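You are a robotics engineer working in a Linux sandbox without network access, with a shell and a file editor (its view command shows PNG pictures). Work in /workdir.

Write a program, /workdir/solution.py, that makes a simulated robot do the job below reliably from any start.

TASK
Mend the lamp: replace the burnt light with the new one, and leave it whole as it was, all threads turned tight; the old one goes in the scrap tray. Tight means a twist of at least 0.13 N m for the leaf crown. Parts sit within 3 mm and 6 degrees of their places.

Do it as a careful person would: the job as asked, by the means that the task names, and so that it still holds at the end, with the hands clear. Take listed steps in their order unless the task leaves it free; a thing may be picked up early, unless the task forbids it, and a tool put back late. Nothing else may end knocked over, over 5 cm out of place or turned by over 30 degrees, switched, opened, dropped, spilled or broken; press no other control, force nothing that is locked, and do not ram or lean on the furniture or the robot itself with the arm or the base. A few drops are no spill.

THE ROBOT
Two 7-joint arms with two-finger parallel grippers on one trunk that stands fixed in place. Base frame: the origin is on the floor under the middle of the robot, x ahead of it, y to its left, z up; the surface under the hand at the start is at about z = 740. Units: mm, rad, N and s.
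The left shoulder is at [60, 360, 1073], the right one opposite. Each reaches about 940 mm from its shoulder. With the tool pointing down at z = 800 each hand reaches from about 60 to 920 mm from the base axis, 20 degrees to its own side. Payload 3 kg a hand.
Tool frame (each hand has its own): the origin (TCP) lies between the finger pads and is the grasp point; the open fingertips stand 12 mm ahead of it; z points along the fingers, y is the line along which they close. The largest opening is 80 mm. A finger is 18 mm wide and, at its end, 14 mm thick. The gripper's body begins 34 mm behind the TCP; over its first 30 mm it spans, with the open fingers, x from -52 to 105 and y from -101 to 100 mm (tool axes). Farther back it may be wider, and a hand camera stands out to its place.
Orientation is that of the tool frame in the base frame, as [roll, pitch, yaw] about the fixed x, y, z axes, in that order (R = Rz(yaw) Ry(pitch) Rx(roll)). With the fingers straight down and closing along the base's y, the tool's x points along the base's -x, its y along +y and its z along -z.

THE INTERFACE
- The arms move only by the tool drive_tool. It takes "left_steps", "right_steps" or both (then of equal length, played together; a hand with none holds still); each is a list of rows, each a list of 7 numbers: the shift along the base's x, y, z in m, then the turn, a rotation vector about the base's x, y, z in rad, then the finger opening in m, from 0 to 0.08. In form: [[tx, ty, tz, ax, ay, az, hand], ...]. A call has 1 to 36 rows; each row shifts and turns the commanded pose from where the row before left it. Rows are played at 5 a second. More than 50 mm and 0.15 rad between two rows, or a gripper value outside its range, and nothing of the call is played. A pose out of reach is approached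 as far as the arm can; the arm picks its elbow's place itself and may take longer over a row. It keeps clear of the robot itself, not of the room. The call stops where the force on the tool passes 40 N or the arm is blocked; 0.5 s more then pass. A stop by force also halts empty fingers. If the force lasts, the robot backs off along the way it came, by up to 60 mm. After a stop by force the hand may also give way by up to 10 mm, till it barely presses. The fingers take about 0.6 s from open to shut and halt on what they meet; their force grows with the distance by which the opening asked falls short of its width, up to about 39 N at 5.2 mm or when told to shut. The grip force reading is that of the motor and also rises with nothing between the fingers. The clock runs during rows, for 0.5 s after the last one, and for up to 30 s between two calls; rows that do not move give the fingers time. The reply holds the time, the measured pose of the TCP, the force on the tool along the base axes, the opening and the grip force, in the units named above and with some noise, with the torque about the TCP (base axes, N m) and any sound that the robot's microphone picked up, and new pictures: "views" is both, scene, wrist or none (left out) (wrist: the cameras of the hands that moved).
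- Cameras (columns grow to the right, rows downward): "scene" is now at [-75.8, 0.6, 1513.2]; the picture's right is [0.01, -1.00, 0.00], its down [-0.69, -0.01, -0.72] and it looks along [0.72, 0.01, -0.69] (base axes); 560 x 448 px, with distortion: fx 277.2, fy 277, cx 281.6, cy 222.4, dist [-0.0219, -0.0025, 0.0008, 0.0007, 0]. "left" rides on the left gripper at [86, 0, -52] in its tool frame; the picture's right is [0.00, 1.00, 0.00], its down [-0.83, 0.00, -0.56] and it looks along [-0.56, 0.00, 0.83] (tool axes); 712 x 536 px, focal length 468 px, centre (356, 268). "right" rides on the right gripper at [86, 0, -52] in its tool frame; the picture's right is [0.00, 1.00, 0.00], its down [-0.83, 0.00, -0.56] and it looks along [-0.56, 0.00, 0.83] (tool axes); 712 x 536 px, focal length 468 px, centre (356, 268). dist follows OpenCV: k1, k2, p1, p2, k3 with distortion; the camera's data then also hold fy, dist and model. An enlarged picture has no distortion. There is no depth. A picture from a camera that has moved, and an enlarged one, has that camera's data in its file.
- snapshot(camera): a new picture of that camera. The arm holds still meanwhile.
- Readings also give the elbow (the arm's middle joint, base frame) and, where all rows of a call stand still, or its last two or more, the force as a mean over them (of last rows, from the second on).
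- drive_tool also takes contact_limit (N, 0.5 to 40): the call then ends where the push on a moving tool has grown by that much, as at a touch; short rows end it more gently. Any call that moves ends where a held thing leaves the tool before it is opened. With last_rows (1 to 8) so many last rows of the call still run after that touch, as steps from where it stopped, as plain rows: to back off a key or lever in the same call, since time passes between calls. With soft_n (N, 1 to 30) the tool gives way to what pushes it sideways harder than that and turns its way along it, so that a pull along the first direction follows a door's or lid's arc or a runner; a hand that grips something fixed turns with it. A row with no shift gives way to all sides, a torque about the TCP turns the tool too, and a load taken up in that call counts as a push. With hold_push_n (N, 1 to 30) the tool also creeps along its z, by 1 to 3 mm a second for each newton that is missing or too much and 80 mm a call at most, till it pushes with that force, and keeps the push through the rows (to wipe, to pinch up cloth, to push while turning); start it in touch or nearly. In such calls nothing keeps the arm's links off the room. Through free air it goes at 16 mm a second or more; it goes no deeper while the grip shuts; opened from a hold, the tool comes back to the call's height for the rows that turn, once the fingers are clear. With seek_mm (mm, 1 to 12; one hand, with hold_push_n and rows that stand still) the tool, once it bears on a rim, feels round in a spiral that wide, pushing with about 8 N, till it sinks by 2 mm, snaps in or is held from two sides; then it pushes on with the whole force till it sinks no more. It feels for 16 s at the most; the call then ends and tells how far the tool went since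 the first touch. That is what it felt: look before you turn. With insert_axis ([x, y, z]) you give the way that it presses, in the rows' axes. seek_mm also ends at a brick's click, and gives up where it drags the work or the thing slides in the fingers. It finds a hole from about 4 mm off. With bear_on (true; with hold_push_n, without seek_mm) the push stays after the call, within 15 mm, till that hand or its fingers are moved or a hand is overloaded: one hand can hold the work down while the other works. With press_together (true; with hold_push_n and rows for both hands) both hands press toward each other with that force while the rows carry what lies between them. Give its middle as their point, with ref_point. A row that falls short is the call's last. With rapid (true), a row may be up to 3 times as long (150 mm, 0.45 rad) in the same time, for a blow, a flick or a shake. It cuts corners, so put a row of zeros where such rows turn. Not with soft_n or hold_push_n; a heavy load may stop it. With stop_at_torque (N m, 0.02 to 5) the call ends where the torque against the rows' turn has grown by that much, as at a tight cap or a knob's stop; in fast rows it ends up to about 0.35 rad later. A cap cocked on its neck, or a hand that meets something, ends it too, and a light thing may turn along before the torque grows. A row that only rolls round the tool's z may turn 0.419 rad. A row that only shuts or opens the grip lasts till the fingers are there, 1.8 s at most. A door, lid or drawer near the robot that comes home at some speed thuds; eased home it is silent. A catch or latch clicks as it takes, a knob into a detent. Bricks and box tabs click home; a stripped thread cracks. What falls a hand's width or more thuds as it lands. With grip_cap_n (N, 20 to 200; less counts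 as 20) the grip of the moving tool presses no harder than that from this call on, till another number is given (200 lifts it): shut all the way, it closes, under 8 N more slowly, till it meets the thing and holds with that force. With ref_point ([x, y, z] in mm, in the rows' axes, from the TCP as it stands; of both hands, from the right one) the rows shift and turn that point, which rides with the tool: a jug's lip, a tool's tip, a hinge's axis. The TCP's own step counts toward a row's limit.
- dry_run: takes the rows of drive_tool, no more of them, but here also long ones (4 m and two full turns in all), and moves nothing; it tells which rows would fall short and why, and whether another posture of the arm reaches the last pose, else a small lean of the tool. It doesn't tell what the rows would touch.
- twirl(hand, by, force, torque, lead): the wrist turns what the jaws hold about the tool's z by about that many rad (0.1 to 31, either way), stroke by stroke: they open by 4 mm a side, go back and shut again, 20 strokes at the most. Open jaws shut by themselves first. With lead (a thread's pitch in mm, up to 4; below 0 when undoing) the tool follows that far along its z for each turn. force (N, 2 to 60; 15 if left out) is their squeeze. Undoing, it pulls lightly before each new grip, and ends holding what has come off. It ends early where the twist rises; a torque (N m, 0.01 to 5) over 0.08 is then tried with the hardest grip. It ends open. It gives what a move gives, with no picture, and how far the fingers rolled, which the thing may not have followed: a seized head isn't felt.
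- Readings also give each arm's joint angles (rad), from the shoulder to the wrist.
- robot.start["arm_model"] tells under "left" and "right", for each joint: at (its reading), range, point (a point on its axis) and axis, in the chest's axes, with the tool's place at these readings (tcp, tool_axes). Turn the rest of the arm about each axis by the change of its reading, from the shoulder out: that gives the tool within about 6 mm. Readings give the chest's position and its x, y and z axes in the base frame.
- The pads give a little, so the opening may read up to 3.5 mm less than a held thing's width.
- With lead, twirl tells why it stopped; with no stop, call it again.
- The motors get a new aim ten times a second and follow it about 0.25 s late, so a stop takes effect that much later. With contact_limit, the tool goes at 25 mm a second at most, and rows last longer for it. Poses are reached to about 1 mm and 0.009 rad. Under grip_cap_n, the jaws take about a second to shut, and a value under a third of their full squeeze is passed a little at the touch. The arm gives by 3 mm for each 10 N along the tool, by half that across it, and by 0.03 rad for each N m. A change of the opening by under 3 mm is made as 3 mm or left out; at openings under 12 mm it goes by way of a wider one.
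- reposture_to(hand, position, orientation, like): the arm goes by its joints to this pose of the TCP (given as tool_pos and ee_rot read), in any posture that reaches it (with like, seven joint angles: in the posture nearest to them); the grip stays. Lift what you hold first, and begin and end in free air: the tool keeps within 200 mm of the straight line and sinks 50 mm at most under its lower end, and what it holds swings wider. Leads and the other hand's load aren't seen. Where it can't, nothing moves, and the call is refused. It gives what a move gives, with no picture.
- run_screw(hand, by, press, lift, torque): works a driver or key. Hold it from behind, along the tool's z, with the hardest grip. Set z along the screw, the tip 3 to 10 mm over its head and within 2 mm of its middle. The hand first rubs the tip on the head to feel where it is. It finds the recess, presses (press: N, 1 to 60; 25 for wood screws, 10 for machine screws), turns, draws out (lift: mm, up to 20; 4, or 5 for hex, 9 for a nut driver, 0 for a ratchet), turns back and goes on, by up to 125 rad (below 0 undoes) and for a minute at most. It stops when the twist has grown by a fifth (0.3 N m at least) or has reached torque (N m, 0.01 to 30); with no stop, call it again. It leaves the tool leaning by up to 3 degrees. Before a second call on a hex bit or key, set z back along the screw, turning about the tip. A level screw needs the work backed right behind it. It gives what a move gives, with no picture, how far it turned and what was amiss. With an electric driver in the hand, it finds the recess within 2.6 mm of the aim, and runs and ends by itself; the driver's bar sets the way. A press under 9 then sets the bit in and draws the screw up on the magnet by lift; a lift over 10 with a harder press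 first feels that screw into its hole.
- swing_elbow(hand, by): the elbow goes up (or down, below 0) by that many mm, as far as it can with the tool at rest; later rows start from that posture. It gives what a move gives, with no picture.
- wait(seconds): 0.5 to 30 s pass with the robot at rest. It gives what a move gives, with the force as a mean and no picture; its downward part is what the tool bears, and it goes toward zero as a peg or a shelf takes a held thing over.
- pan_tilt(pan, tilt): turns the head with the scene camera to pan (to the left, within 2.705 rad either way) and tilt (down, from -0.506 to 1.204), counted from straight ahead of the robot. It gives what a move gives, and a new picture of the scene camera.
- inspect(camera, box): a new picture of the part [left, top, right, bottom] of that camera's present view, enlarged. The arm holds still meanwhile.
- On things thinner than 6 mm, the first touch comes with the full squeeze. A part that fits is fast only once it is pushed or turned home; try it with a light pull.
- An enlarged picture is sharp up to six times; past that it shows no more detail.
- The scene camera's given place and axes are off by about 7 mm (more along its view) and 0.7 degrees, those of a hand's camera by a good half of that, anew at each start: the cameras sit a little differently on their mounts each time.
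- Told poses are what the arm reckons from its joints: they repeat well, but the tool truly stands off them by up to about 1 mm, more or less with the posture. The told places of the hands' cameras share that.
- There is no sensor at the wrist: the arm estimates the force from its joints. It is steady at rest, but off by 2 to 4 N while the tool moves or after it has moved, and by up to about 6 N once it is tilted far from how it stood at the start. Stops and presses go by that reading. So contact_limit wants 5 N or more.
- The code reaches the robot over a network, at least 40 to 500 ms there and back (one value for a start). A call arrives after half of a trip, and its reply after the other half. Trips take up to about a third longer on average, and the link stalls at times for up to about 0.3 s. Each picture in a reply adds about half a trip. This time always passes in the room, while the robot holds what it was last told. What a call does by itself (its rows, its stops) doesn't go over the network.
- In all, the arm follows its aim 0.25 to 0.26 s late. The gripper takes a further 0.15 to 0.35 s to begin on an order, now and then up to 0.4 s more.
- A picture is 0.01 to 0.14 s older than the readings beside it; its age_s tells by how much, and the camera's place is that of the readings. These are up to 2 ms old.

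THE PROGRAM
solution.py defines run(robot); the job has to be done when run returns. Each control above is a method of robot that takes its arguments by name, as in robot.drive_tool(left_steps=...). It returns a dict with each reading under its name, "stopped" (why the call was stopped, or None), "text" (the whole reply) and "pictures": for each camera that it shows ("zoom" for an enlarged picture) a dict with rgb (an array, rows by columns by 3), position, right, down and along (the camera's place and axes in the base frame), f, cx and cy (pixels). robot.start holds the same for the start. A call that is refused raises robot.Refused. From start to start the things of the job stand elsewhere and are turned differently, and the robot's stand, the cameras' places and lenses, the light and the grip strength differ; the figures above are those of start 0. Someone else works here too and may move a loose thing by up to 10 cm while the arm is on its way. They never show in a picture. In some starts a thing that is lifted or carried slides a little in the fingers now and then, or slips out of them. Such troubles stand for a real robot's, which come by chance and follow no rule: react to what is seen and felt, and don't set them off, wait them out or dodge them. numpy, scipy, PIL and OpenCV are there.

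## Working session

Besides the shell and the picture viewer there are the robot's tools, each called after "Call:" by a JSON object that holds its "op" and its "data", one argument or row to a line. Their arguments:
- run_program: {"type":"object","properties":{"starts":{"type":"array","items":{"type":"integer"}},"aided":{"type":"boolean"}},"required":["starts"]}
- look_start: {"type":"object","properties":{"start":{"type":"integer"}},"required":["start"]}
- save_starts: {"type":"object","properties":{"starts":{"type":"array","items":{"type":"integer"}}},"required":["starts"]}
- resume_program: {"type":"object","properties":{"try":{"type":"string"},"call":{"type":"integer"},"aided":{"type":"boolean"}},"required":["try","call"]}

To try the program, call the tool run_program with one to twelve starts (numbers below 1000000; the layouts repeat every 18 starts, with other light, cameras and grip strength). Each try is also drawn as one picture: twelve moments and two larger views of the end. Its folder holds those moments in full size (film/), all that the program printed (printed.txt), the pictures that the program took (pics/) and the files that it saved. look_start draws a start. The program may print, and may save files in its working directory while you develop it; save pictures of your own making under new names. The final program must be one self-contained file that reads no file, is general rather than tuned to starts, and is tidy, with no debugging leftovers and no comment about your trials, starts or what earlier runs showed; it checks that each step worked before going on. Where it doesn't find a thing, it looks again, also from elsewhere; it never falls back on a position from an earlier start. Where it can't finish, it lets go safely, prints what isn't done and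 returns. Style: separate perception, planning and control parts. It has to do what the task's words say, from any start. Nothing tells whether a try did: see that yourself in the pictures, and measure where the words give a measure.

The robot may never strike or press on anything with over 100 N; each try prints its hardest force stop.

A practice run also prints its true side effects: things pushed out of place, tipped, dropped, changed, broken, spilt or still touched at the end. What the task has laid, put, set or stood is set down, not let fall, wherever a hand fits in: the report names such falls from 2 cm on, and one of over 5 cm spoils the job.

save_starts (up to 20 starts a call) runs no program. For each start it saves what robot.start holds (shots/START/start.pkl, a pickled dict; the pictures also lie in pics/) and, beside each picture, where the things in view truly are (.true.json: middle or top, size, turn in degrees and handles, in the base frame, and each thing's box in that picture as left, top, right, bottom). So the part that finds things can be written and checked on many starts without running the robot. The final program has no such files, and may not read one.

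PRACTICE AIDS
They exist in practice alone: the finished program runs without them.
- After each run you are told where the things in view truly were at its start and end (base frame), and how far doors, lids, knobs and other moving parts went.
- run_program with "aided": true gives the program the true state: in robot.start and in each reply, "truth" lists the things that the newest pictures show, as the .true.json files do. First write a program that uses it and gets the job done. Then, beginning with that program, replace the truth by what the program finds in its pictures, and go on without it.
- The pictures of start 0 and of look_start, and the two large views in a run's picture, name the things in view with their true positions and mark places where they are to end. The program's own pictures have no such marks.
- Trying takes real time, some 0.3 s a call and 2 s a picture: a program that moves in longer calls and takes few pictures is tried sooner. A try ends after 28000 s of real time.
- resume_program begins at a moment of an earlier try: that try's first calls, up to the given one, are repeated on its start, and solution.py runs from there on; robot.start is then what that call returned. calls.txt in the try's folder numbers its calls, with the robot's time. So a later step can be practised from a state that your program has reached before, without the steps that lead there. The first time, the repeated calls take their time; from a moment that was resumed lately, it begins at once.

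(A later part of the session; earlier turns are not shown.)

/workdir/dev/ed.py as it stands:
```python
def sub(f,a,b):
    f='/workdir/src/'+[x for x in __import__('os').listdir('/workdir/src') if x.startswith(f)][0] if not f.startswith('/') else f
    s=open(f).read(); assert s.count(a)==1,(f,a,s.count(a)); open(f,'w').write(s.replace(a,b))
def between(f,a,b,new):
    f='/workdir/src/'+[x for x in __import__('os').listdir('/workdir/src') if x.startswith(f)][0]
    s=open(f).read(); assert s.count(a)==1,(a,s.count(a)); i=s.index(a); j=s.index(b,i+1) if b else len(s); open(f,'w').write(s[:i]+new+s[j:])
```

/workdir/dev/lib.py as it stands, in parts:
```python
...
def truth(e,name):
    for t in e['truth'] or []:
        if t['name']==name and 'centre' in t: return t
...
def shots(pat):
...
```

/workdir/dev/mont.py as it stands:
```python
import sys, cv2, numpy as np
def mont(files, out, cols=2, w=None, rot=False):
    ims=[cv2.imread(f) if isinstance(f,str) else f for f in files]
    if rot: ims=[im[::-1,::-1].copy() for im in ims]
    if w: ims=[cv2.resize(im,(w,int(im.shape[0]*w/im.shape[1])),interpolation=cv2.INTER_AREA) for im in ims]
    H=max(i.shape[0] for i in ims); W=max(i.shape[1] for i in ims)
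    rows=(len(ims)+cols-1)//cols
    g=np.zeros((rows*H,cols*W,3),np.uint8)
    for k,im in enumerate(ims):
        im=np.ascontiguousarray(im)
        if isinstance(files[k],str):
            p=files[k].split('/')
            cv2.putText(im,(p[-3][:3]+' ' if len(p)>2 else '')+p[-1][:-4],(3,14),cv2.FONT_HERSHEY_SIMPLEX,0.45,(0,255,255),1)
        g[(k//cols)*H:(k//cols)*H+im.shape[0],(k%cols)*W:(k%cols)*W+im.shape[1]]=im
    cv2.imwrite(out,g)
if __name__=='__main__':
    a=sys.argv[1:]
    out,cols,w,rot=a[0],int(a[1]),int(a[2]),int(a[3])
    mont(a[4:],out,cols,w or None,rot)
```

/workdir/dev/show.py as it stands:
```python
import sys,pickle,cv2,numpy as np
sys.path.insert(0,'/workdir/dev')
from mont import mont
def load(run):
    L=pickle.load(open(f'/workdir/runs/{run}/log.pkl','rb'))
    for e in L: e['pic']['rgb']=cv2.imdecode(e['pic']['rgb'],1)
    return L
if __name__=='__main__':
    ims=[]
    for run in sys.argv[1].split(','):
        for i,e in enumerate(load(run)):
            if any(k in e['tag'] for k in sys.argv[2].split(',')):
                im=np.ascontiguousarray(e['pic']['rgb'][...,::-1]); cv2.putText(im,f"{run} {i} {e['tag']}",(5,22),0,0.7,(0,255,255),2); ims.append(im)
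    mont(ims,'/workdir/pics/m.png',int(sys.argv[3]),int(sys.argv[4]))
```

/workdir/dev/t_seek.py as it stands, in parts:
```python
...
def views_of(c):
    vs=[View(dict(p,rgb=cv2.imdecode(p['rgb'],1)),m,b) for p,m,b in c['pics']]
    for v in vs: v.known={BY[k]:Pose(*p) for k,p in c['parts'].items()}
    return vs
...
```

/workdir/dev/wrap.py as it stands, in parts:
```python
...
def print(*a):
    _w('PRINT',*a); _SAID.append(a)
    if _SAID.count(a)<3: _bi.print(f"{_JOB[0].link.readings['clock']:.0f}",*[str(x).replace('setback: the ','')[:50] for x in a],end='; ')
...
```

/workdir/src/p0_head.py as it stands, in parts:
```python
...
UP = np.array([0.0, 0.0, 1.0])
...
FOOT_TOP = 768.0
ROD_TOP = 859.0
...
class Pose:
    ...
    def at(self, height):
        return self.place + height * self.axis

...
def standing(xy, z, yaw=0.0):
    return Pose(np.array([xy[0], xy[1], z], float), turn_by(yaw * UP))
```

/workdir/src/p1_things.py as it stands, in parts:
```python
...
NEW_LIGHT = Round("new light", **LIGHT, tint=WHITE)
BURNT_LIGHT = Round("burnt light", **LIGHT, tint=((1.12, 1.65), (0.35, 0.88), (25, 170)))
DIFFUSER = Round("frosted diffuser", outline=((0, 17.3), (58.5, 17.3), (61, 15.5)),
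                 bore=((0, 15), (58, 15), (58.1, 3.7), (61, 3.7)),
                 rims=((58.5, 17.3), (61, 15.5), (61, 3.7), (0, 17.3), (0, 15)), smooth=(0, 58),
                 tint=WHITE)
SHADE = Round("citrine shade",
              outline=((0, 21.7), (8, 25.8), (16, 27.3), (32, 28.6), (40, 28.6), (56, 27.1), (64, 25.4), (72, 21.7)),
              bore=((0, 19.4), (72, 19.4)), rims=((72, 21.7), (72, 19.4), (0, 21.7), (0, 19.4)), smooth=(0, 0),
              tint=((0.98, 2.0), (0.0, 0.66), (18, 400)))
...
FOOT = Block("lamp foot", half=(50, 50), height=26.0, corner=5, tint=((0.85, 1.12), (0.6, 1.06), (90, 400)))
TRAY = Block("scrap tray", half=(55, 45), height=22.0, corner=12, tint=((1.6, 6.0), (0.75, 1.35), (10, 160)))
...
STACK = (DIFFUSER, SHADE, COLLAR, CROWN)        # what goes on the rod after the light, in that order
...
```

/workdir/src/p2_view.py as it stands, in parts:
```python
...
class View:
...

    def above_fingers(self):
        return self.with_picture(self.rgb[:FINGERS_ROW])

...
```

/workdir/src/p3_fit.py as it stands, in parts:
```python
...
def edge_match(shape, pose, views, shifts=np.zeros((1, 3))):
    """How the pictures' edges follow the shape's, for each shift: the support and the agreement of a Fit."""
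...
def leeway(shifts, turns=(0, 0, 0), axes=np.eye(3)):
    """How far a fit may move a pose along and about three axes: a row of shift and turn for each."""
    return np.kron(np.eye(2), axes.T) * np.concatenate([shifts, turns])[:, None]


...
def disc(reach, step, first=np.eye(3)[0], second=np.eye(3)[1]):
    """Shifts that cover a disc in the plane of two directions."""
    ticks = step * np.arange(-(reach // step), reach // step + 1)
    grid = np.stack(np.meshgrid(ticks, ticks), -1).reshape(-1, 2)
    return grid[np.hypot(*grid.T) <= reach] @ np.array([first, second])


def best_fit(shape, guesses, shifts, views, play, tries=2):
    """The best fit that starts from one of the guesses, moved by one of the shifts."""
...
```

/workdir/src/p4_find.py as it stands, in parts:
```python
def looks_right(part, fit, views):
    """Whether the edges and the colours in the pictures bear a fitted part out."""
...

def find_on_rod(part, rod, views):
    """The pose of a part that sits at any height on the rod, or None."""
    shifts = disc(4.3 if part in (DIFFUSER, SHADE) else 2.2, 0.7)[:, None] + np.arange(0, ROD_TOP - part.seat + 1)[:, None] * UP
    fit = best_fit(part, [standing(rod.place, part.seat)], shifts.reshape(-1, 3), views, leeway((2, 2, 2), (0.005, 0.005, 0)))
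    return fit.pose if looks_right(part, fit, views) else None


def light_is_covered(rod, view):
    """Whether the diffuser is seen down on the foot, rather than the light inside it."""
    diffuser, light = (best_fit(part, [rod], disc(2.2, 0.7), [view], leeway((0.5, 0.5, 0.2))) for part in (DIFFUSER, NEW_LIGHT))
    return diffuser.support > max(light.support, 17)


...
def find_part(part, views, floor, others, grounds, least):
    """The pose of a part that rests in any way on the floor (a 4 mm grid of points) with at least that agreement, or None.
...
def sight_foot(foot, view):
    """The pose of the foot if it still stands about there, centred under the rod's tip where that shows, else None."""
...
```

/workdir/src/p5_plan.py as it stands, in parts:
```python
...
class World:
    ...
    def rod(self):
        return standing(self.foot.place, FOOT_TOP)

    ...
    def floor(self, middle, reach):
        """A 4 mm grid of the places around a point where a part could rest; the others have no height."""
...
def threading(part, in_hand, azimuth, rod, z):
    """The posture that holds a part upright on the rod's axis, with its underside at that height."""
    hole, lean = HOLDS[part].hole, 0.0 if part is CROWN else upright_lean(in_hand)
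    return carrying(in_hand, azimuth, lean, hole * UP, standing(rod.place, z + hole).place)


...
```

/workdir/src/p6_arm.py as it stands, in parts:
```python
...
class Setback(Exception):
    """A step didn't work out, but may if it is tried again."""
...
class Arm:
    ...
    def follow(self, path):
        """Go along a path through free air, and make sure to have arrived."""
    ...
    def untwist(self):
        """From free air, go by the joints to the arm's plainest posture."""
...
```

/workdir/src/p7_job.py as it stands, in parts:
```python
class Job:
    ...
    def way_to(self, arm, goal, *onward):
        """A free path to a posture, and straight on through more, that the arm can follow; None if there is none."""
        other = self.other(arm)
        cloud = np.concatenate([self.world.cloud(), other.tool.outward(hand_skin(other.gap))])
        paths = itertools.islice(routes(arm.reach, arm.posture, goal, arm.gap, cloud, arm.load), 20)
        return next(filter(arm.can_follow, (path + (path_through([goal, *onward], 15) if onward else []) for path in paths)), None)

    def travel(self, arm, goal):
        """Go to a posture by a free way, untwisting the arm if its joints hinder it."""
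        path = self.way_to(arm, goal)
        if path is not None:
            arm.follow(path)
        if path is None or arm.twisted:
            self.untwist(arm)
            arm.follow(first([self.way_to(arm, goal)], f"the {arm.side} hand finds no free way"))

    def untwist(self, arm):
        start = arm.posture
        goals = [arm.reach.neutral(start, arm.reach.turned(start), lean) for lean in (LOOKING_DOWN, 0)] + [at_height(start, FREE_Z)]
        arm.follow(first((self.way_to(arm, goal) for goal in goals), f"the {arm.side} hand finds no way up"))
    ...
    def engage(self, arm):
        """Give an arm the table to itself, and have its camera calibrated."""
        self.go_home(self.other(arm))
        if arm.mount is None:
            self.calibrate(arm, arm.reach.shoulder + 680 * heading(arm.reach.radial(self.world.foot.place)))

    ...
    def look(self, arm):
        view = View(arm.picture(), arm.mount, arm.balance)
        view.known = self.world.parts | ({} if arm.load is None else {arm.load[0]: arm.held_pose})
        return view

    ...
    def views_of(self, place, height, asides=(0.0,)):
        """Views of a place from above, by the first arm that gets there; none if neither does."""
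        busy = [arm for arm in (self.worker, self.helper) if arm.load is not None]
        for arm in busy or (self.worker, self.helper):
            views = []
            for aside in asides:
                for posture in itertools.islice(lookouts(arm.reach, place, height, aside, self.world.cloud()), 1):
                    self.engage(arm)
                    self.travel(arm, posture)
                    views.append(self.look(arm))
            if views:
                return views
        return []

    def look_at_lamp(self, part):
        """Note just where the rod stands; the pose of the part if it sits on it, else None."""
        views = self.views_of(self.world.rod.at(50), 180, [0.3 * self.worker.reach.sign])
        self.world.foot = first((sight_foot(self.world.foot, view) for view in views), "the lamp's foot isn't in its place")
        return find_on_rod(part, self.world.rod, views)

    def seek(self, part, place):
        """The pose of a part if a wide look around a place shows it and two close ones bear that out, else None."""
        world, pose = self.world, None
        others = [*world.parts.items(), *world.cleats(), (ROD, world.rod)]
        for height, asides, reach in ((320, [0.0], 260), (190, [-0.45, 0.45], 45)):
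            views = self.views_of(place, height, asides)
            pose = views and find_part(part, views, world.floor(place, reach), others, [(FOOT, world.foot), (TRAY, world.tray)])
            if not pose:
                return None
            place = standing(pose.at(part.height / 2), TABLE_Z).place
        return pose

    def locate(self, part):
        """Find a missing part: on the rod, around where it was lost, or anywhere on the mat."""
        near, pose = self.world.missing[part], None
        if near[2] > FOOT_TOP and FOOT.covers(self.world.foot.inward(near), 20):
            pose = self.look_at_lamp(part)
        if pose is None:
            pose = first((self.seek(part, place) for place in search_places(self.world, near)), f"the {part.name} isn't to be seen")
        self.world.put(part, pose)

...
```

```bash
cd /workdir && cat src/p6_arm.py; cat dev/wrap.py dev/drops.py dev/build.sh dev/f.sh dev/ed.py dev/lib.py
```

```text
# ======================================================================================
# Control
# ======================================================================================

TOUCH = 6.0             # the growth in force that counts as a touch
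HOLD_DOWN = 24.0        # how hard the foot is held down against the pull on the light
HARDEST_PUSH = 31.0     # the most that a push fit is pushed or pulled
TIGHT_TORQUE = 0.35     # N m; well over what is needed, as the arm feels a twist only roughly


class Setback(Exception):
    """A step didn't work out, but may if it is tried again."""


def first(options, complaint):
    for option in options:
        if option is not None:
            return option
    raise Setback(complaint)


class Link:
    """The robot's calls, with the newest readings and all that was heard."""

    def __init__(self, robot):
        self.robot, self.readings, self.heard = robot, dict(robot.start), ""

    def call(self, control, **arguments):
        try:
            reply = getattr(self.robot, control)(**arguments)
        except self.robot.Refused as refusal:
            raise Setback(f"{control} was refused: {refusal}") from refusal
        self.readings.update(reply)
        self.heard += "".join(line for line in reply["text"].splitlines() if line.startswith("heard"))
        return reply

    def last_heard(self, sound):
        """Whether, of the pop and the snap of a light in its seat, this one was heard last."""
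        return self.heard.rfind(sound) == max(self.heard.rfind("pop"), self.heard.rfind("snap"), 0)


class Arm:
    """One arm with its hand and camera: what it was last told, and what it holds."""

    def __init__(self, link, side):
        self.link, self.side, self.reach = link, side, Reach(side)
        self.aim, self.opening = self.tool, 80.0
        self.load = None            # the part that it holds, with its pose in the tool's frame
        self.lost = None            # the part that has slipped out of it, and where
        self.first_picture = link.readings["pictures"][side]
        self.mount = self.balance = None

    def reading(self, name):
        return np.array(self.link.readings[f"{self.side}_{name}"], float)

    @property
    def tool(self):
        return Pose(self.reading("tool_pos"), Rotation.from_euler("xyz", self.reading("ee_rot")).as_matrix())

    @property
    def gap(self):
        return round(float(self.reading("finger_gap")))

    @property
    def lift_force(self):
        return self.reading("wrist_force")[2]

    @property
    def posture(self):
        turn, (forearm_roll, bend, hand_roll) = self.aim.turn, self.reading("joint angles")[4:]
        about = self.reach.radial(self.aim.place) + self.reach.sign * (np.pi + hand_roll + forearm_roll * np.cos(bend))
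        return posture_at(self.aim.place, about + wrapped(np.arctan2(turn[0, 1], -turn[1, 1]) - about),
                          np.arctan2(turn[2, 0], -turn[2, 2]))

    @property
    def twisted(self):
        """Whether the shoulder or the wrist has flipped over, so that a joint will soon be at its end."""
        joints = self.reading("joint angles")
        return abs(joints[2]) > 1.8 or abs(joints[4]) > 2.3 and joints[5] < -0.25

    @property
    def held_pose(self):
        return self.tool @ self.load[1]

    def holds(self, part):
        return self.load is not None and self.load[0] is part

    def rows(self, poses):
        """The robot's rows for some poses; in whole tenths of a millimetre, so that no rounding adds up."""
        return {f"{self.side}_steps": [
            [*((end.place.round(1) - start.place.round(1)) / 1000).tolist(), *Rotation.from_matrix(end.turn @ start.turn.T).as_rotvec().tolist(),
             float(self.opening) / 1000] for start, end in itertools.pairwise([self.aim, *poses])]}

    def can_follow(self, path):
        poses = [tool_pose(posture) for posture in path[::-(len(path) // 36 + 1)][::-1]]
        return "fall short" not in self.link.call("dry_run", **self.rows(poses))["text"]

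    def drive(self, poses, **limits):
        """Play one row for each pose; whether it got through without a touch."""
        for start in range(0, len(poses), 36):
            batch = poses[start:start + 36]
            reply = self.link.call("drive_tool", **self.rows(batch), **limits)
            touched = "as much as was asked" in (reply["stopped"] or "")
            halted = not touched and (reply["stopped"] or "out of reach" in reply["text"])
            self.aim = self.tool if halted else nearest_on_path([self.aim, *batch], self.tool.place) if touched else batch[-1]
            if self.load is not None and (self.gap < 8 or "left the tool" in reply["text"]):
                self.lost, self.load = (self.load[0], self.tool.place), None
                raise Setback(f"the {self.lost[0].name} slipped out of the hand")
            if halted:
                raise Setback(reply["stopped"] or f"the {self.side} arm fell short")
            if touched:
                return False
        return True

    def follow(self, path):
        """Go along a path through free air, and make sure to have arrived."""
        poses = [tool_pose(posture) for posture in path]
        self.drive(poses + poses[-1:])
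        if np.linalg.norm(self.tool.place - self.aim.place) > 2:
            self.aim = self.tool
            self.move(path[-1])
        if np.linalg.norm(self.tool.place - self.aim.place) > 5:
            self.aim = self.tool
            raise Setback(f"the {self.side} hand didn't get where it was sent")

    def move(self, posture, step=15.0, **limits):
        return self.drive([tool_pose(on_way) for on_way in path_through([self.posture, posture], step)], **limits)

    def untwist(self):
        """From free air, go by the joints to the arm's plainest posture."""
        turned = np.clip(self.reach.turned(self.posture), 0.5, 4.2)
        posture = self.reach.neutral(self.posture, turned, 0)
        like = [-self.reach.sign * self.reach.radial(posture), 0, 0, 2.2, 0, 0.95, turned - np.pi]
        reply = self.link.call("reposture_to", hand=self.side, position=posture[:3].tolist(), like=np.array(like).tolist(),
                               orientation=Rotation.from_matrix(tool_pose(posture).turn).as_euler("xyz").tolist())
        self.aim = self.tool if reply["stopped"] else tool_pose(posture)
        self.follow([self.posture])

    def feel(self, z, step=2.0, limit=TOUCH):
        """Go straight up or down to a height; whether something stopped the hand on the way."""
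        while True:
            before = self.tool.place[2]
            if self.move(at_height(self.posture, z), step, contact_limit=limit):
                return abs(self.tool.place[2] - z) > 2.5
            if abs(self.tool.place[2] - before) < 1:
                return True

    def ease(self):
        """Stop pushing up or down."""
        self.move(at_height(self.posture, self.tool.place[2]), 3)

    def strain(self, step, force, until):
        """Push up or down by steps, till the force has grown by that much or the sound is heard; whether it was."""
        start, height = self.lift_force, self.tool.place[2]
        for _ in range(25):
            if self.link.last_heard(until) or abs(self.lift_force - start) > force or abs(self.tool.place[2] - height) > 4:
                break
            self.drive([self.aim.shifted(step * UP)] * 3)
        return self.link.last_heard(until)

    def bear_down(self, force):
        """Press on what the hand touches, and keep pressing."""
        self.drive([self.aim] * 15, hold_push_n=force, bear_on=True, insert_axis=[0, 0, -1])

    def rise_off(self):
        """Come up till the hand is clear of what it pressed on."""
        clear = self.tool.place[2] + 6
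        for _ in range(10):
            if self.tool.place[2] < clear:
                self.drive([self.aim.shifted(6 * UP)] * 2)
        self.aim = Pose(self.tool.place, self.aim.turn)

    def centre(self, posture):
        """Bring the hand over a place more closely than one move does."""
        for _ in range(3):
            miss = (posture[:3] - self.tool.place) * [1, 1, 0]
            if np.linalg.norm(miss) > 0.6:
                self.drive([self.aim.shifted(0.6 * miss)] * 2)

    def set_opening(self, opening):
        if opening != self.opening:
            self.opening = opening
            self.drive([self.aim])

    def screw(self, rod, angle, **limits):
        """Turn about the rod: shut, along the thread; open, on the level."""
        path = screw_path(self.posture, rod, angle, THREAD_PITCH * (self.opening == 0))
        return self.drive([tool_pose(posture) for posture in path], **limits)

    def tug(self):
        """Whether what the hand holds comes up under a light pull."""
        before = at_height(self.posture, self.tool.place[2])
        self.drive([tool_pose(moved(before, 4 * UP))] * 3)
        if self.tool.place[2] > before[2] + 2.2:
            return True
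        self.move(before)
        return False

    def tighten(self):
        """Turn the crown on by one short stroke, ending open; whether the twist rose to the tight one."""
        start = self.posture
        reply = self.link.call("twirl", hand=self.side, by=3.2, force=30, lead=THREAD_PITCH, torque=TIGHT_TORQUE)
        self.aim, self.opening = self.tool, min(self.gap, 80)
        self.move(posture_at((*start[:2], self.aim.place[2]), self.posture[3], 0))
        return "rose to the torque" in reply["text"]

    def picture(self):
        return self.link.call("snapshot", camera=self.side)["pictures"][self.side]


# ---- development logging (not part of the final file) ----
import pickle as _pickle, time as _time, inspect as _inspect, traceback as _tb, builtins as _bi
_LOG=[]; _F=open('log.txt','w'); _TR={}; _JOB=[]
def _w(*a): _bi.print(*a,file=_F,flush=True)
_SAID=[]
def print(*a):
    _w('PRINT',*a); _SAID.append(a)
    if _SAID.count(a)<3: _bi.print(f"{_JOB[0].link.readings['clock']:.0f}",*[str(x).replace('setback: the ','')[:50] for x in a],end='; ')
_SKIP=('tool_pos','ee_rot','wrist_force','moment','finger_gap','grip_force','joint angles','elbow','chest','head pan','clock','joints allow','mean force')
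def _stack():
    out=[]; f=_inspect.currentframe()
    while f:
        n=f.f_code.co_name
        if n[0] not in '_<' and n not in('run','insist','drive','first','call','inner','picture') and f.f_globals is globals(): out.append(n)
        f=f.f_back
    return out[::-1]
_N=[0]; _call=Link.call
def _logged(self,control,**kw):
    r=_call(self,control,**kw); _N[0]+=1; st=_stack()
    for t in r.get('truth') or []:
        if 'centre' in t: _TR[t['name']]=t
    side=kw.get('hand') or kw.get('camera') or ('left' if 'left_steps' in kw else 'right' if 'right_steps' in kw else 'scene')
    if control=='dry_run':
        if 'fall short' in r['text']: _w('   DRY',side,r['text'][:260].replace('\n',' '))
    elif control in('snapshot','pan_tilt'):
        pic=dict(r['pictures'][side]); pic['rgb']=cv2.imencode('.png',pic['rgb'])[1]
        a=[a for a in (_JOB[0].worker,_JOB[0].helper) if a.side==side or side=='scene'][0]; P=lambda p:None if p is None else (p.place,p.turn); W=_JOB[0].world
        _LOG.append(dict(tag=' '.join(st),side=side,pic=pic,p=a.tool.place,R=a.tool.turn,gap=a.gap,truth=r.get('truth'),mount=a.mount,balance=a.balance,
            load=a.load and (a.load[0].name,P(a.load[1])),parts={k.name:P(v) for k,v in W.parts.items()},foot=P(W.foot),tray=P(W.tray),call=_N[0]))
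        _w(f'#{_N[0]} PIC {len(_LOG)-1}','>'.join(st))
    else:
        a=[a for a in (_JOB[0].worker,_JOB[0].helper) if a.side==side][0]; S=side; R=a.tool.turn
        extra=[l[:100+100*('reach' in l)] for l in r['text'].split('\n') if not any(k in l.split(':')[0] for k in _SKIP)]
        rows=np.array(kw.get(S+'_steps',[[0]*7])); miss=a.tool.place-a.aim.place-rows[:,:3].sum(0)*1000
        _w(f"#{_N[0]} {r['clock']:.0f} {S[0]} {'>'.join([s for s in st if s not in('move','follow')][-2:])}",np.round(a.tool.place,1).tolist(),round(np.arctan2(R[0,1],-R[1,1]),2),round(np.arctan2(R[2,0],-R[2,2]),3),
           'e',np.round(miss,1).tolist(),'F',r[S+'_wrist_force'],'Mz',r[S+'_moment'][2],'g',r[S+'_finger_gap'],' | '.join(extra).replace('the force on the tool changed by as much as was asked','TOUCH')[:300],'Q',r[S+'_joint angles'],r[S+'_elbow'])
    return r
Link.call=_logged
def _fmt(shape,p):
    if not p: return 'None'
    s=f"{np.round(p.place,1).tolist()} tilt {np.degrees(p.tilt):.1f}"; t=_TR.get({'lamp foot':'marble lamp foot'}.get(shape.name,shape.name))
    if t: s+=f"  ERR {np.round(p.at(shape.height/2)-t['centre'],1).tolist()[:2]} z {t['foot_top_z'][0]} tilt {t['tilt']}"
    return s
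def _spy(name,shape=None):
    f=globals()[name]
    def inner(*a,**k):
        t0=_time.process_time(); _AG.clear(); r=f(*a,**k); s=shape or a[0]
        _w('     SEE',name,s.name,_fmt(s,r),'ag',_AG[-1:],f'{_time.process_time()-t0:.1f}s'); return r
    globals()[name]=inner
_AG=[]; _lr=looks_right
def looks_right(part,fit,views): _AG.append(round(float(fit.agreement),2)); return _lr(part,fit,views)
for _n in('find_again','find_on_rod','pose_in_hand','find_part'): _spy(_n)
_spy('sight_foot',FOOT); _spy('find_foot',FOOT); _spy('find_tray',TRAY)
_routes=routes; _NR=[0]
def routes(reach,start,goal,gap,cloud,load):
    yield from _routes(reach,start,goal,gap,cloud,load)
    _NR[0]+=1; _pickle.dump((reach.sign,start,goal,gap,cloud,load and (load[0].name,load[1].place,load[1].turn)),open(f'noway{_NR[0]}.pkl','wb'))
_init=Job.__init__
def _i(self,robot): _JOB[:]=[self]; _init(self,robot)
Job.__init__=_i
_run=run
def run(robot):
    try: _run(robot)
    except Exception: _w(_tb.format_exc()); _bi.print(_tb.format_exc()[-100:])
    finally: _pickle.dump(_LOG,open('log.pkl','wb'))


# ---- development only: let go of parts on purpose, to practise the recovery ----
_follow=Arm.follow; _D={}
def _dropping(self,path):
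    if not _D:
        _D['rng']=np.random.default_rng(int(self.first_picture['rgb'].sum())); _D['at']=set(_D['rng'].choice(10,2,replace=False)); _D['n']=0
    if self.load is not None and len(path)>4:
        _D['n']+=1
        if _D['n']-1 in _D['at']:
            k=int(_D['rng'].integers(1,len(path))); load,self.load=self.load,None
            rows=self.rows([tool_pose(p) for p in path[:k+3]][:34])[self.side+'_steps']
            for r in rows[-3:]: r[6]=(2*load[0].radius+6)/1000
            self.link.call('drive_tool',**{self.side+'_steps':rows+[[0]*6+[rows[-1][6]]]*2}); self.aim=self.tool
            self.link.call('drive_tool',**{self.side+'_steps':[[0]*7]})
            self.lost=(load[0],self.tool.place)
            raise Setback(f'the DROP {load[0].name} {self.tool.place.round().tolist()}')
    return _follow(self,path)
Arm.follow=_dropping
#!/bin/bash
# build.sh [extra files...]: no args = clean final file; "dev" adds the logging wrapper
cd /workdir; cat src/p*.py > solution.py
if [ "$1" = dev ]; then shift; cat dev/wrap.py "$@" >> solution.py; fi
python -m py_compile solution.py && wc -l solution.py; python -m pyflakes solution.py 2>/dev/null
#!/bin/bash
# f.sh run pattern before after [width] [max]: compact log excerpt (J=1 keeps joints)
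echo "== $1"; grep -m${6:-1} -B$3 -A$4 -- "$2" /workdir/runs/$1/log.txt | grep -v "${SKIP:-views_of>travel\|views_of>look}" | sed -E 's/, /,/g; s/^ *//; s/ e \[[^]]*\]//; s/ Mz [-0-9.]*//; s/stops so far: [^|]*//; s/stopped in row/row/; s/ \((left|right) hand\)//; s/; the commanded[^Q]*//; s/(left|right) hand out of reach,approached as far as the arm can: row[ 0-9,]*/SHORT/; s/\(1 is at the shoulder\)//; s/another posture of the arm reaches the last pose/other posture/; s/(left|right) hand would fall short: row[ 0-9,]*//;'"$([ -z "$J" ] && echo 's/ Q \[.*//' || echo 's/(Q \[[^]]*\]).*/\1/')" | cut -c1-${5:-150}
def sub(f,a,b):
    f='/workdir/src/'+[x for x in __import__('os').listdir('/workdir/src') if x.startswith(f)][0] if not f.startswith('/') else f
    s=open(f).read(); assert s.count(a)==1,(f,a,s.count(a)); open(f,'w').write(s.replace(a,b))
def between(f,a,b,new):
    f='/workdir/src/'+[x for x in __import__('os').listdir('/workdir/src') if x.startswith(f)][0]
    s=open(f).read(); assert s.count(a)==1,(a,s.count(a)); i=s.index(a); j=s.index(b,i+1) if b else len(s); open(f,'w').write(s[:i]+new+s[j:])
import sys,glob,time,pickle,os
os.environ['OMP_NUM_THREADS']=os.environ['OPENBLAS_NUM_THREADS']='1'
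sys.path.insert(0,'/workdir/dev'); os.chdir('/workdir')
from show import load
from mont import mont
for _f in sorted(glob.glob('src/p*.py')): exec(compile(open(_f).read(),_f,'exec'))
np.set_printoptions(suppress=True,precision=2,linewidth=200)
MOUNTS=pickle.load(open('dev/mounts.pkl','rb'))
BY={s.name:s for s in (NEW_LIGHT,BURNT_LIGHT,DIFFUSER,SHADE,COLLAR,CROWN,FOOT,TRAY)}
def truth(e,name):
    for t in e['truth'] or []:
        if t['name']==name and 'centre' in t: return t
def frames(pat):
    for f in sorted(glob.glob(f'runs/{pat}/log.pkl')):
        run=f.split('/')[1]; L=load(run)
        if run not in MOUNTS:
            MOUNTS[run]=calibrate_mount([e['pic'] for e in L if e['side']=='left' and e['tag'] in('start','cal')],np.ones(3)); pickle.dump(MOUNTS,open('dev/mounts.pkl','wb'))
        bal=white_balance([e['pic'] for e in L if e['side']=='left' and e['tag'] in('start','cal')])
        for i,e in enumerate(L):
            if e['side']=='left':
                e['run'],e['i']=run,i; e['view']=View(e['pic'],MOUNTS[run] if MOUNTS[run] is not None else np.zeros(6),bal); yield e
def crop(view,items,text='',size=320,half=None):
    pts=[edges_in(view,s,p)[1] for s,p in items]; a=np.concatenate(pts); c=(a.min(0)+a.max(0))/2; h=half or max(40,np.ptp(a,axis=0).max()*0.6)
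    k=size/2/h; im=cv2.warpAffine(np.ascontiguousarray(view.rgb[...,::-1]),np.array([[k,0,size/2-k*c[0]],[0,k,size/2-k*c[1]]]),(size,size),flags=cv2.INTER_CUBIC)
    for q in (a-c)*k+size/2: cv2.circle(im,tuple(int(v) for v in np.round(q*16)),14,(255,0,255),-1,cv2.LINE_AA,4)
    cv2.putText(im,text,(3,13),0,0.42,(0,255,255),1,cv2.LINE_AA); return im
def shots(pat):
    for f in sorted(glob.glob(f'runs/{pat}/log.pkl')):
        run=f.split('/')[1]
        for i,e in enumerate(load(run)):
            if e['side']!='scene' and e['mount'] is not None:
                e['run'],e['i']=run,i; e['view']=v=View(e['pic'],e['mount'],e['balance']); e['tool']=Pose(e['p'],e['R'])
                e['parts']={BY[k]:Pose(*p) for k,p in e['parts'].items()}; v.known=dict(e['parts'])
                for k in('foot','tray'): e[k]=e[k] and Pose(*e[k])
                if e['load']: e['load']=(BY[e['load'][0]],Pose(*e['load'][1])); v.known[e['load'][0]]=e['tool']@e['load'][1]
                yield e
def true_pose(e,part):
    t=truth(e,part.name); return t and standing(t['centre'],t['foot_top_z'][0])
def world_of(run):
    L=load(run); k=[i for i,e in enumerate(L) if e['foot']][0]; e=[x for x in L[k:] if x['side']=='left'][0]; W=World(); W.foot=Pose(*e['foot']); W.tray=Pose(*e['tray'])
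    vs=[View(x['pic'],balance=white_balance([x['pic']])) if x['side']=='scene' else View(x['pic'],e['mount'],e['balance']) for x in L[:k]]
    W.bare=np.any([bare_mat(v.above_fingers() if i else v,W.grid) for i,v in enumerate(vs)],0); W.map_table(W.bare); W.views=vs; return W
```

```bash
cd /workdir/dev && cat > e1.py <<'EOF'
from ed import *
sub('p7','''        for height, asides, reach in ((320, [0.0], 260), (190, [-0.45, 0.45], 45)):
            views = self.views_of(place, height, asides)
            pose = views and find_part(part, views, world.floor(place, reach), others, [(FOOT, world.foot), (TRAY, world.tray)])
''','''        grounds = [(FOOT, world.foot), (TRAY, world.tray)]
        for height, asides, reach, least in ((320, [0.0], 260, 0.4), (190, [-0.45, 0.45], 45, 0.49)):
            views = self.views_of(place, height, asides)
            pose = views and find_part(part, views, world.floor(place, reach), others, grounds, least)
''')
sub('p6','''def first(options, complaint):''','''class NoWay(Setback):
    """A hand can't get to where it is wanted."""


def first(options, complaint):''')
sub('p7','''            self.untwist(arm)
            arm.follow(first([self.way_to(arm, goal)], f"the {arm.side} hand finds no free way"))
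''','''            self.untwist(arm)
            path = self.way_to(arm, goal)
            if path is None:
                raise NoWay(f"the {arm.side} hand finds no free way")
            arm.follow(path)
''')
sub('p7','''                    self.engage(arm)
                    self.travel(arm, posture)
                    views.append(self.look(arm))
''','''                    self.engage(arm)
                    with suppress(NoWay):
                        self.travel(arm, posture)
                        views.append(self.look(arm))
''')
EOF
python e1.py
cat > t_rod.py <<'EOF'
from lib import *
def hidden_support(part, pose, view):
    others={o:w for o,w in view.known.items() if o is not part}
    a=copy.copy(view); a.known=others; b=copy.copy(view); b.known=others|{part:pose}
    return sum(edge_match(o,w,[a])[0][0]-edge_match(o,w,[b])[0][0] for o,w in others.items() if np.hypot(*(w.place-pose.place)[:2])<30)
order=[NEW_LIGHT,*STACK]
res={}
for pat in sys.argv[1:]:
  for e in shots(pat):
    if 'look_at_lamp' not in e['tag']: continue
    v=e['view']; v.grain; rod=standing(e['foot'].place,FOOT_TOP)
    on=[p for p in order+[BURNT_LIGHT] if truth(e,p.name) and np.hypot(*(np.array(truth(e,p.name)['centre'])-rod.place)[:2])<8 and truth(e,p.name)['foot_top_z'][0]<862]
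    for p in order+[BURNT_LIGHT]:
        if p in e['parts'] and np.hypot(*(e['parts'][p].place-rod.place)[:2])<13: continue
        kn=[q for q in e['parts'] if np.hypot(*(e['parts'][q].place-rod.place)[:2])<13]
        nxt=[q for q in order if q not in kn and not (q is NEW_LIGHT and BURNT_LIGHT in kn)]
        if p not in nxt[:2]: continue
        keep=dict(v.known)
        if p is not nxt[0] and nxt[0] in on:
            q=find_on_rod(nxt[0],rod,[v])
            if q: v.known[nxt[0]]=q
        shifts = disc(4.3 if p in (DIFFUSER, SHADE) else 2.2, 0.7)[:, None] + np.arange(0, ROD_TOP - p.seat + 1)[:, None] * UP
        fit = best_fit(p, [standing(rod.place, p.seat)], shifts.reshape(-1, 3), [v], leeway((2, 2, 2), (0.005, 0.005, 0)))
        ok=looks_right(p,fit,[v]); h=hidden_support(p,fit.pose,v)
        res.setdefault((p.name,p in on),[]).append((e['run'],e['i'],ok,fit.agreement,fit.support,h,fit.pose.place[2]))
        v.known=keep
pickle.dump(res,open('dev/rod.pkl','wb'))
for k,r in sorted(res.items()):
    a=np.array([x[2:] for x in r],float); ok=a[:,0]>0
    print(k,len(r),'passed',ok.sum())
    if ok.any():
        b=a[ok]; print('   ag',np.percentile(b[:,1],[0,10,50,100]),'sup',np.percentile(b[:,2],[0,10,50,100]),'hid',np.percentile(b[:,3],[0,10,50,90,100]),'net',np.percentile(b[:,2]-b[:,3],[0,10,50,90,100]),'z',np.percentile(b[:,4],[0,50,100]))
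EOF
cd /workdir; time python dev/t_rod.py '014*' '018*' '020*'
```

```text
('brass collar', False) 38 passed 29
   ag [0.47 0.52 0.57 0.62] sup [31.24 37.49 45.   52.39] hid [108.86 131.41 144.03 153.81 156.08] net [-116.47 -113.41 -100.7   -87.81  -61.78] z [830.6  836.96 845.16]
('brass collar', True) 27 passed 27
   ag [0.74 0.79 0.83 0.9 ] sup [60.33 61.06 66.52 78.51] hid [-5.47 -4.12  3.26 12.04 15.16] net [50.24 54.96 63.25 73.3  81.07] z [833.36 834.72 836.25]
('citrine shade', False) 43 passed 0
('citrine shade', True) 28 passed 28
   ag [0.84 0.86 0.87 0.89] sup [85.06 86.54 88.61 91.49] hid [-6.21 -1.61  2.86  7.51  9.71] net [78.57 81.09 86.41 89.88 91.96] z [767.67 768.59 770.37]
('frosted diffuser', False) 47 passed 0
('frosted diffuser', True) 31 passed 31
   ag [0.66 0.67 0.72 0.77] sup [ 86.13  88.47  97.28 106.66] hid [-25.56 -19.2  -13.36  -8.01  -5.86] net [ 98.73 103.63 111.84 121.44 126.69] z [767.08 768.48 770.13]
('leaf crown', False) 28 passed 0
('leaf crown', True) 28 passed 28
   ag [0.69 0.69 0.77 0.87] sup [29.01 29.5  33.6  38.66] hid [-14.69 -13.03 -10.69  -8.69  -7.35] net [36.68 39.65 44.8  47.8  48.6 ] z [848.5  849.65 852.05]
('new light', False) 13 passed 0
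('new light', True) 31 passed 31
   ag [0.56 0.63 0.66 0.69] sup [60.88 71.97 76.23 80.05] hid [0. 0. 0. 0. 0.] net [60.88 71.97 76.23 78.78 80.05] z [768.84 770.74 772.1 ]
real	1m33.298s
user	1m26.494s
sys	0m8.152s
```

```bash
cd /workdir/dev && cat > e1.py <<'EOF'
from ed import *
sub('p2','''    def above_fingers(self):''','''    def knowing(self, known):
        view = copy.copy(self)
        view.known = known
        return view

    def above_fingers(self):''')
between('p4','def find_on_rod(','def light_is_covered','''def shows_through(part, pose, view):
    """How much the picture bears out edges of known things that a part in that pose would hide."""
    others = {other: where for other, where in view.known.items() if other is not part}
    bare, covered = (sum(edge_match(other, where, [view.knowing(known)])[0][0] for other, where in others.items())
                     for known in (others, others | {part: pose}))
    return bare - covered


def find_on_rod(part, rod, view):
    """The pose of a part that sits at any height on the rod, or None."""
    shifts = disc(4.3 if part in (DIFFUSER, SHADE) else 2.2, 0.7)[:, None] + np.arange(0, ROD_TOP - part.seat + 1)[:, None] * UP
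    fit = best_fit(part, [standing(rod.place, part.seat)], shifts.reshape(-1, 3), [view], leeway((2, 2, 2), (0.005, 0.005, 0)))
    return fit.pose if looks_right(part, fit, [view]) and fit.support > shows_through(part, fit.pose, view) else None


''')
sub('p7','''        views = self.views_of(self.world.rod.at(50), 180, [0.3 * self.worker.reach.sign])
        self.world.foot = first((sight_foot(self.world.foot, view) for view in views), "the lamp's foot isn't in its place")
        return find_on_rod(part, self.world.rod, views)
''','''        view = first(self.views_of(self.world.rod.at(50), 180, [0.3 * self.worker.reach.sign]), "no hand gets over the lamp")
        self.world.foot = first([sight_foot(self.world.foot, view)], "the lamp's foot isn't in its place")
        return find_on_rod(part, self.world.rod, view)
''')
EOF
python e1.py; cd /workdir; J= dev/f.sh 020_start3 "foot has moved" 14 6 170 1; grep -n "sight_foot" src/*.py
```

```text
== 020_start3
#341 516 l close_in>centre [553.8,15.4,773.7] 2.56 -0.604 F [-0.4,0.3,3.7] g 75.1 
#342 516 l close_in>centre [553.8,15.4,773.6] 2.56 -0.604 F [-0.2,0.2,3.6] g 75.1 
#343 518 l grasp>set_opening [554.3,15.4,773.6] 2.56 -0.604 F [0.0,-0.7,2.4] g 52.2 
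#344 PIC 63 put_on>thread>fetch>pick>look_in_hand>look
SEE pose_in_hand citrine shade [617.5,-26.3,768.5] tilt 90.0  ERR [8.5,-4.4] z 737.0 tilt 90 ag [0.5] 0.8s
#345 521 l thread>lift [554.2,14.9,818.3] 2.56 -0.602 F [-0.9,0.9,0.3] g 52.2 
#347 527 l thread>travel [781.2,12.3,948.5] -0.44 0.965 F [0.1,2.6,1.4] g 51.9 
#348 PIC 64 put_on>thread>look_in_hand>look
SEE pose_in_hand citrine shade [788.5,7.7,883.1] tilt 2.1  ERR [0.6,-0.4] z 883.0 tilt 0 ag [0.66] 1.0s
SEE sight_foot lamp foot None ag [] 0.1s
SEE sight_foot lamp foot [785.1,10.7,740.0] tilt 0.0  ERR [0.1,0.7] z 740.0 tilt 0 ag [] 0.1s
SEE find_on_rod citrine shade None ag [0.3] 0.2s
PRINT setback: the lamp's foot has moved
#352 532 l thread>lift [739.8,89.6,905.5] -0.38 0.621 F [0.0,0.3,0.8] g 51.9 
#354 534 l thread>travel [779.2,13.4,938.2] -0.45 0.927 F [0.8,1.4,2.4] g 51.9 
#355 PIC 66 put_on>thread>look_in_hand>look
SEE pose_in_hand citrine shade [784.2,10.1,872.7] tilt 0.9  ERR [0.7,0.4] z 871.0 tilt 2 ag [0.66] 0.9s
SEE sight_foot lamp foot None ag [] 0.1s
src/p4_find.py:150:def sight_foot(foot, view):
src/p7_job.py:139:        self.world.foot = first([sight_foot(self.world.foot, view)], "the lamp's foot isn't in its place")
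src/p7_job.py:289:            if stuck or dragged or sight_foot(world.foot, view) is None:
src/p7_job.py:358:            if sight_foot(world.foot, self.look_in_hand(arm)) is None:
```

```bash
cd /workdir/dev && cat > e1.py <<'EOF'
from ed import *
sub('p7','''                self.look_at_lamp(part)
                raise Setback("the lamp's foot has moved")
''','''                self.look_at_lamp(part)
                self.travel(arm, threading(*arm.load, azimuth, world.rod, ROD_TOP + 14))
''')
EOF
python e1.py; cd /workdir; dev/build.sh dev dev/drops.py
```

```text
1951 solution.py
```

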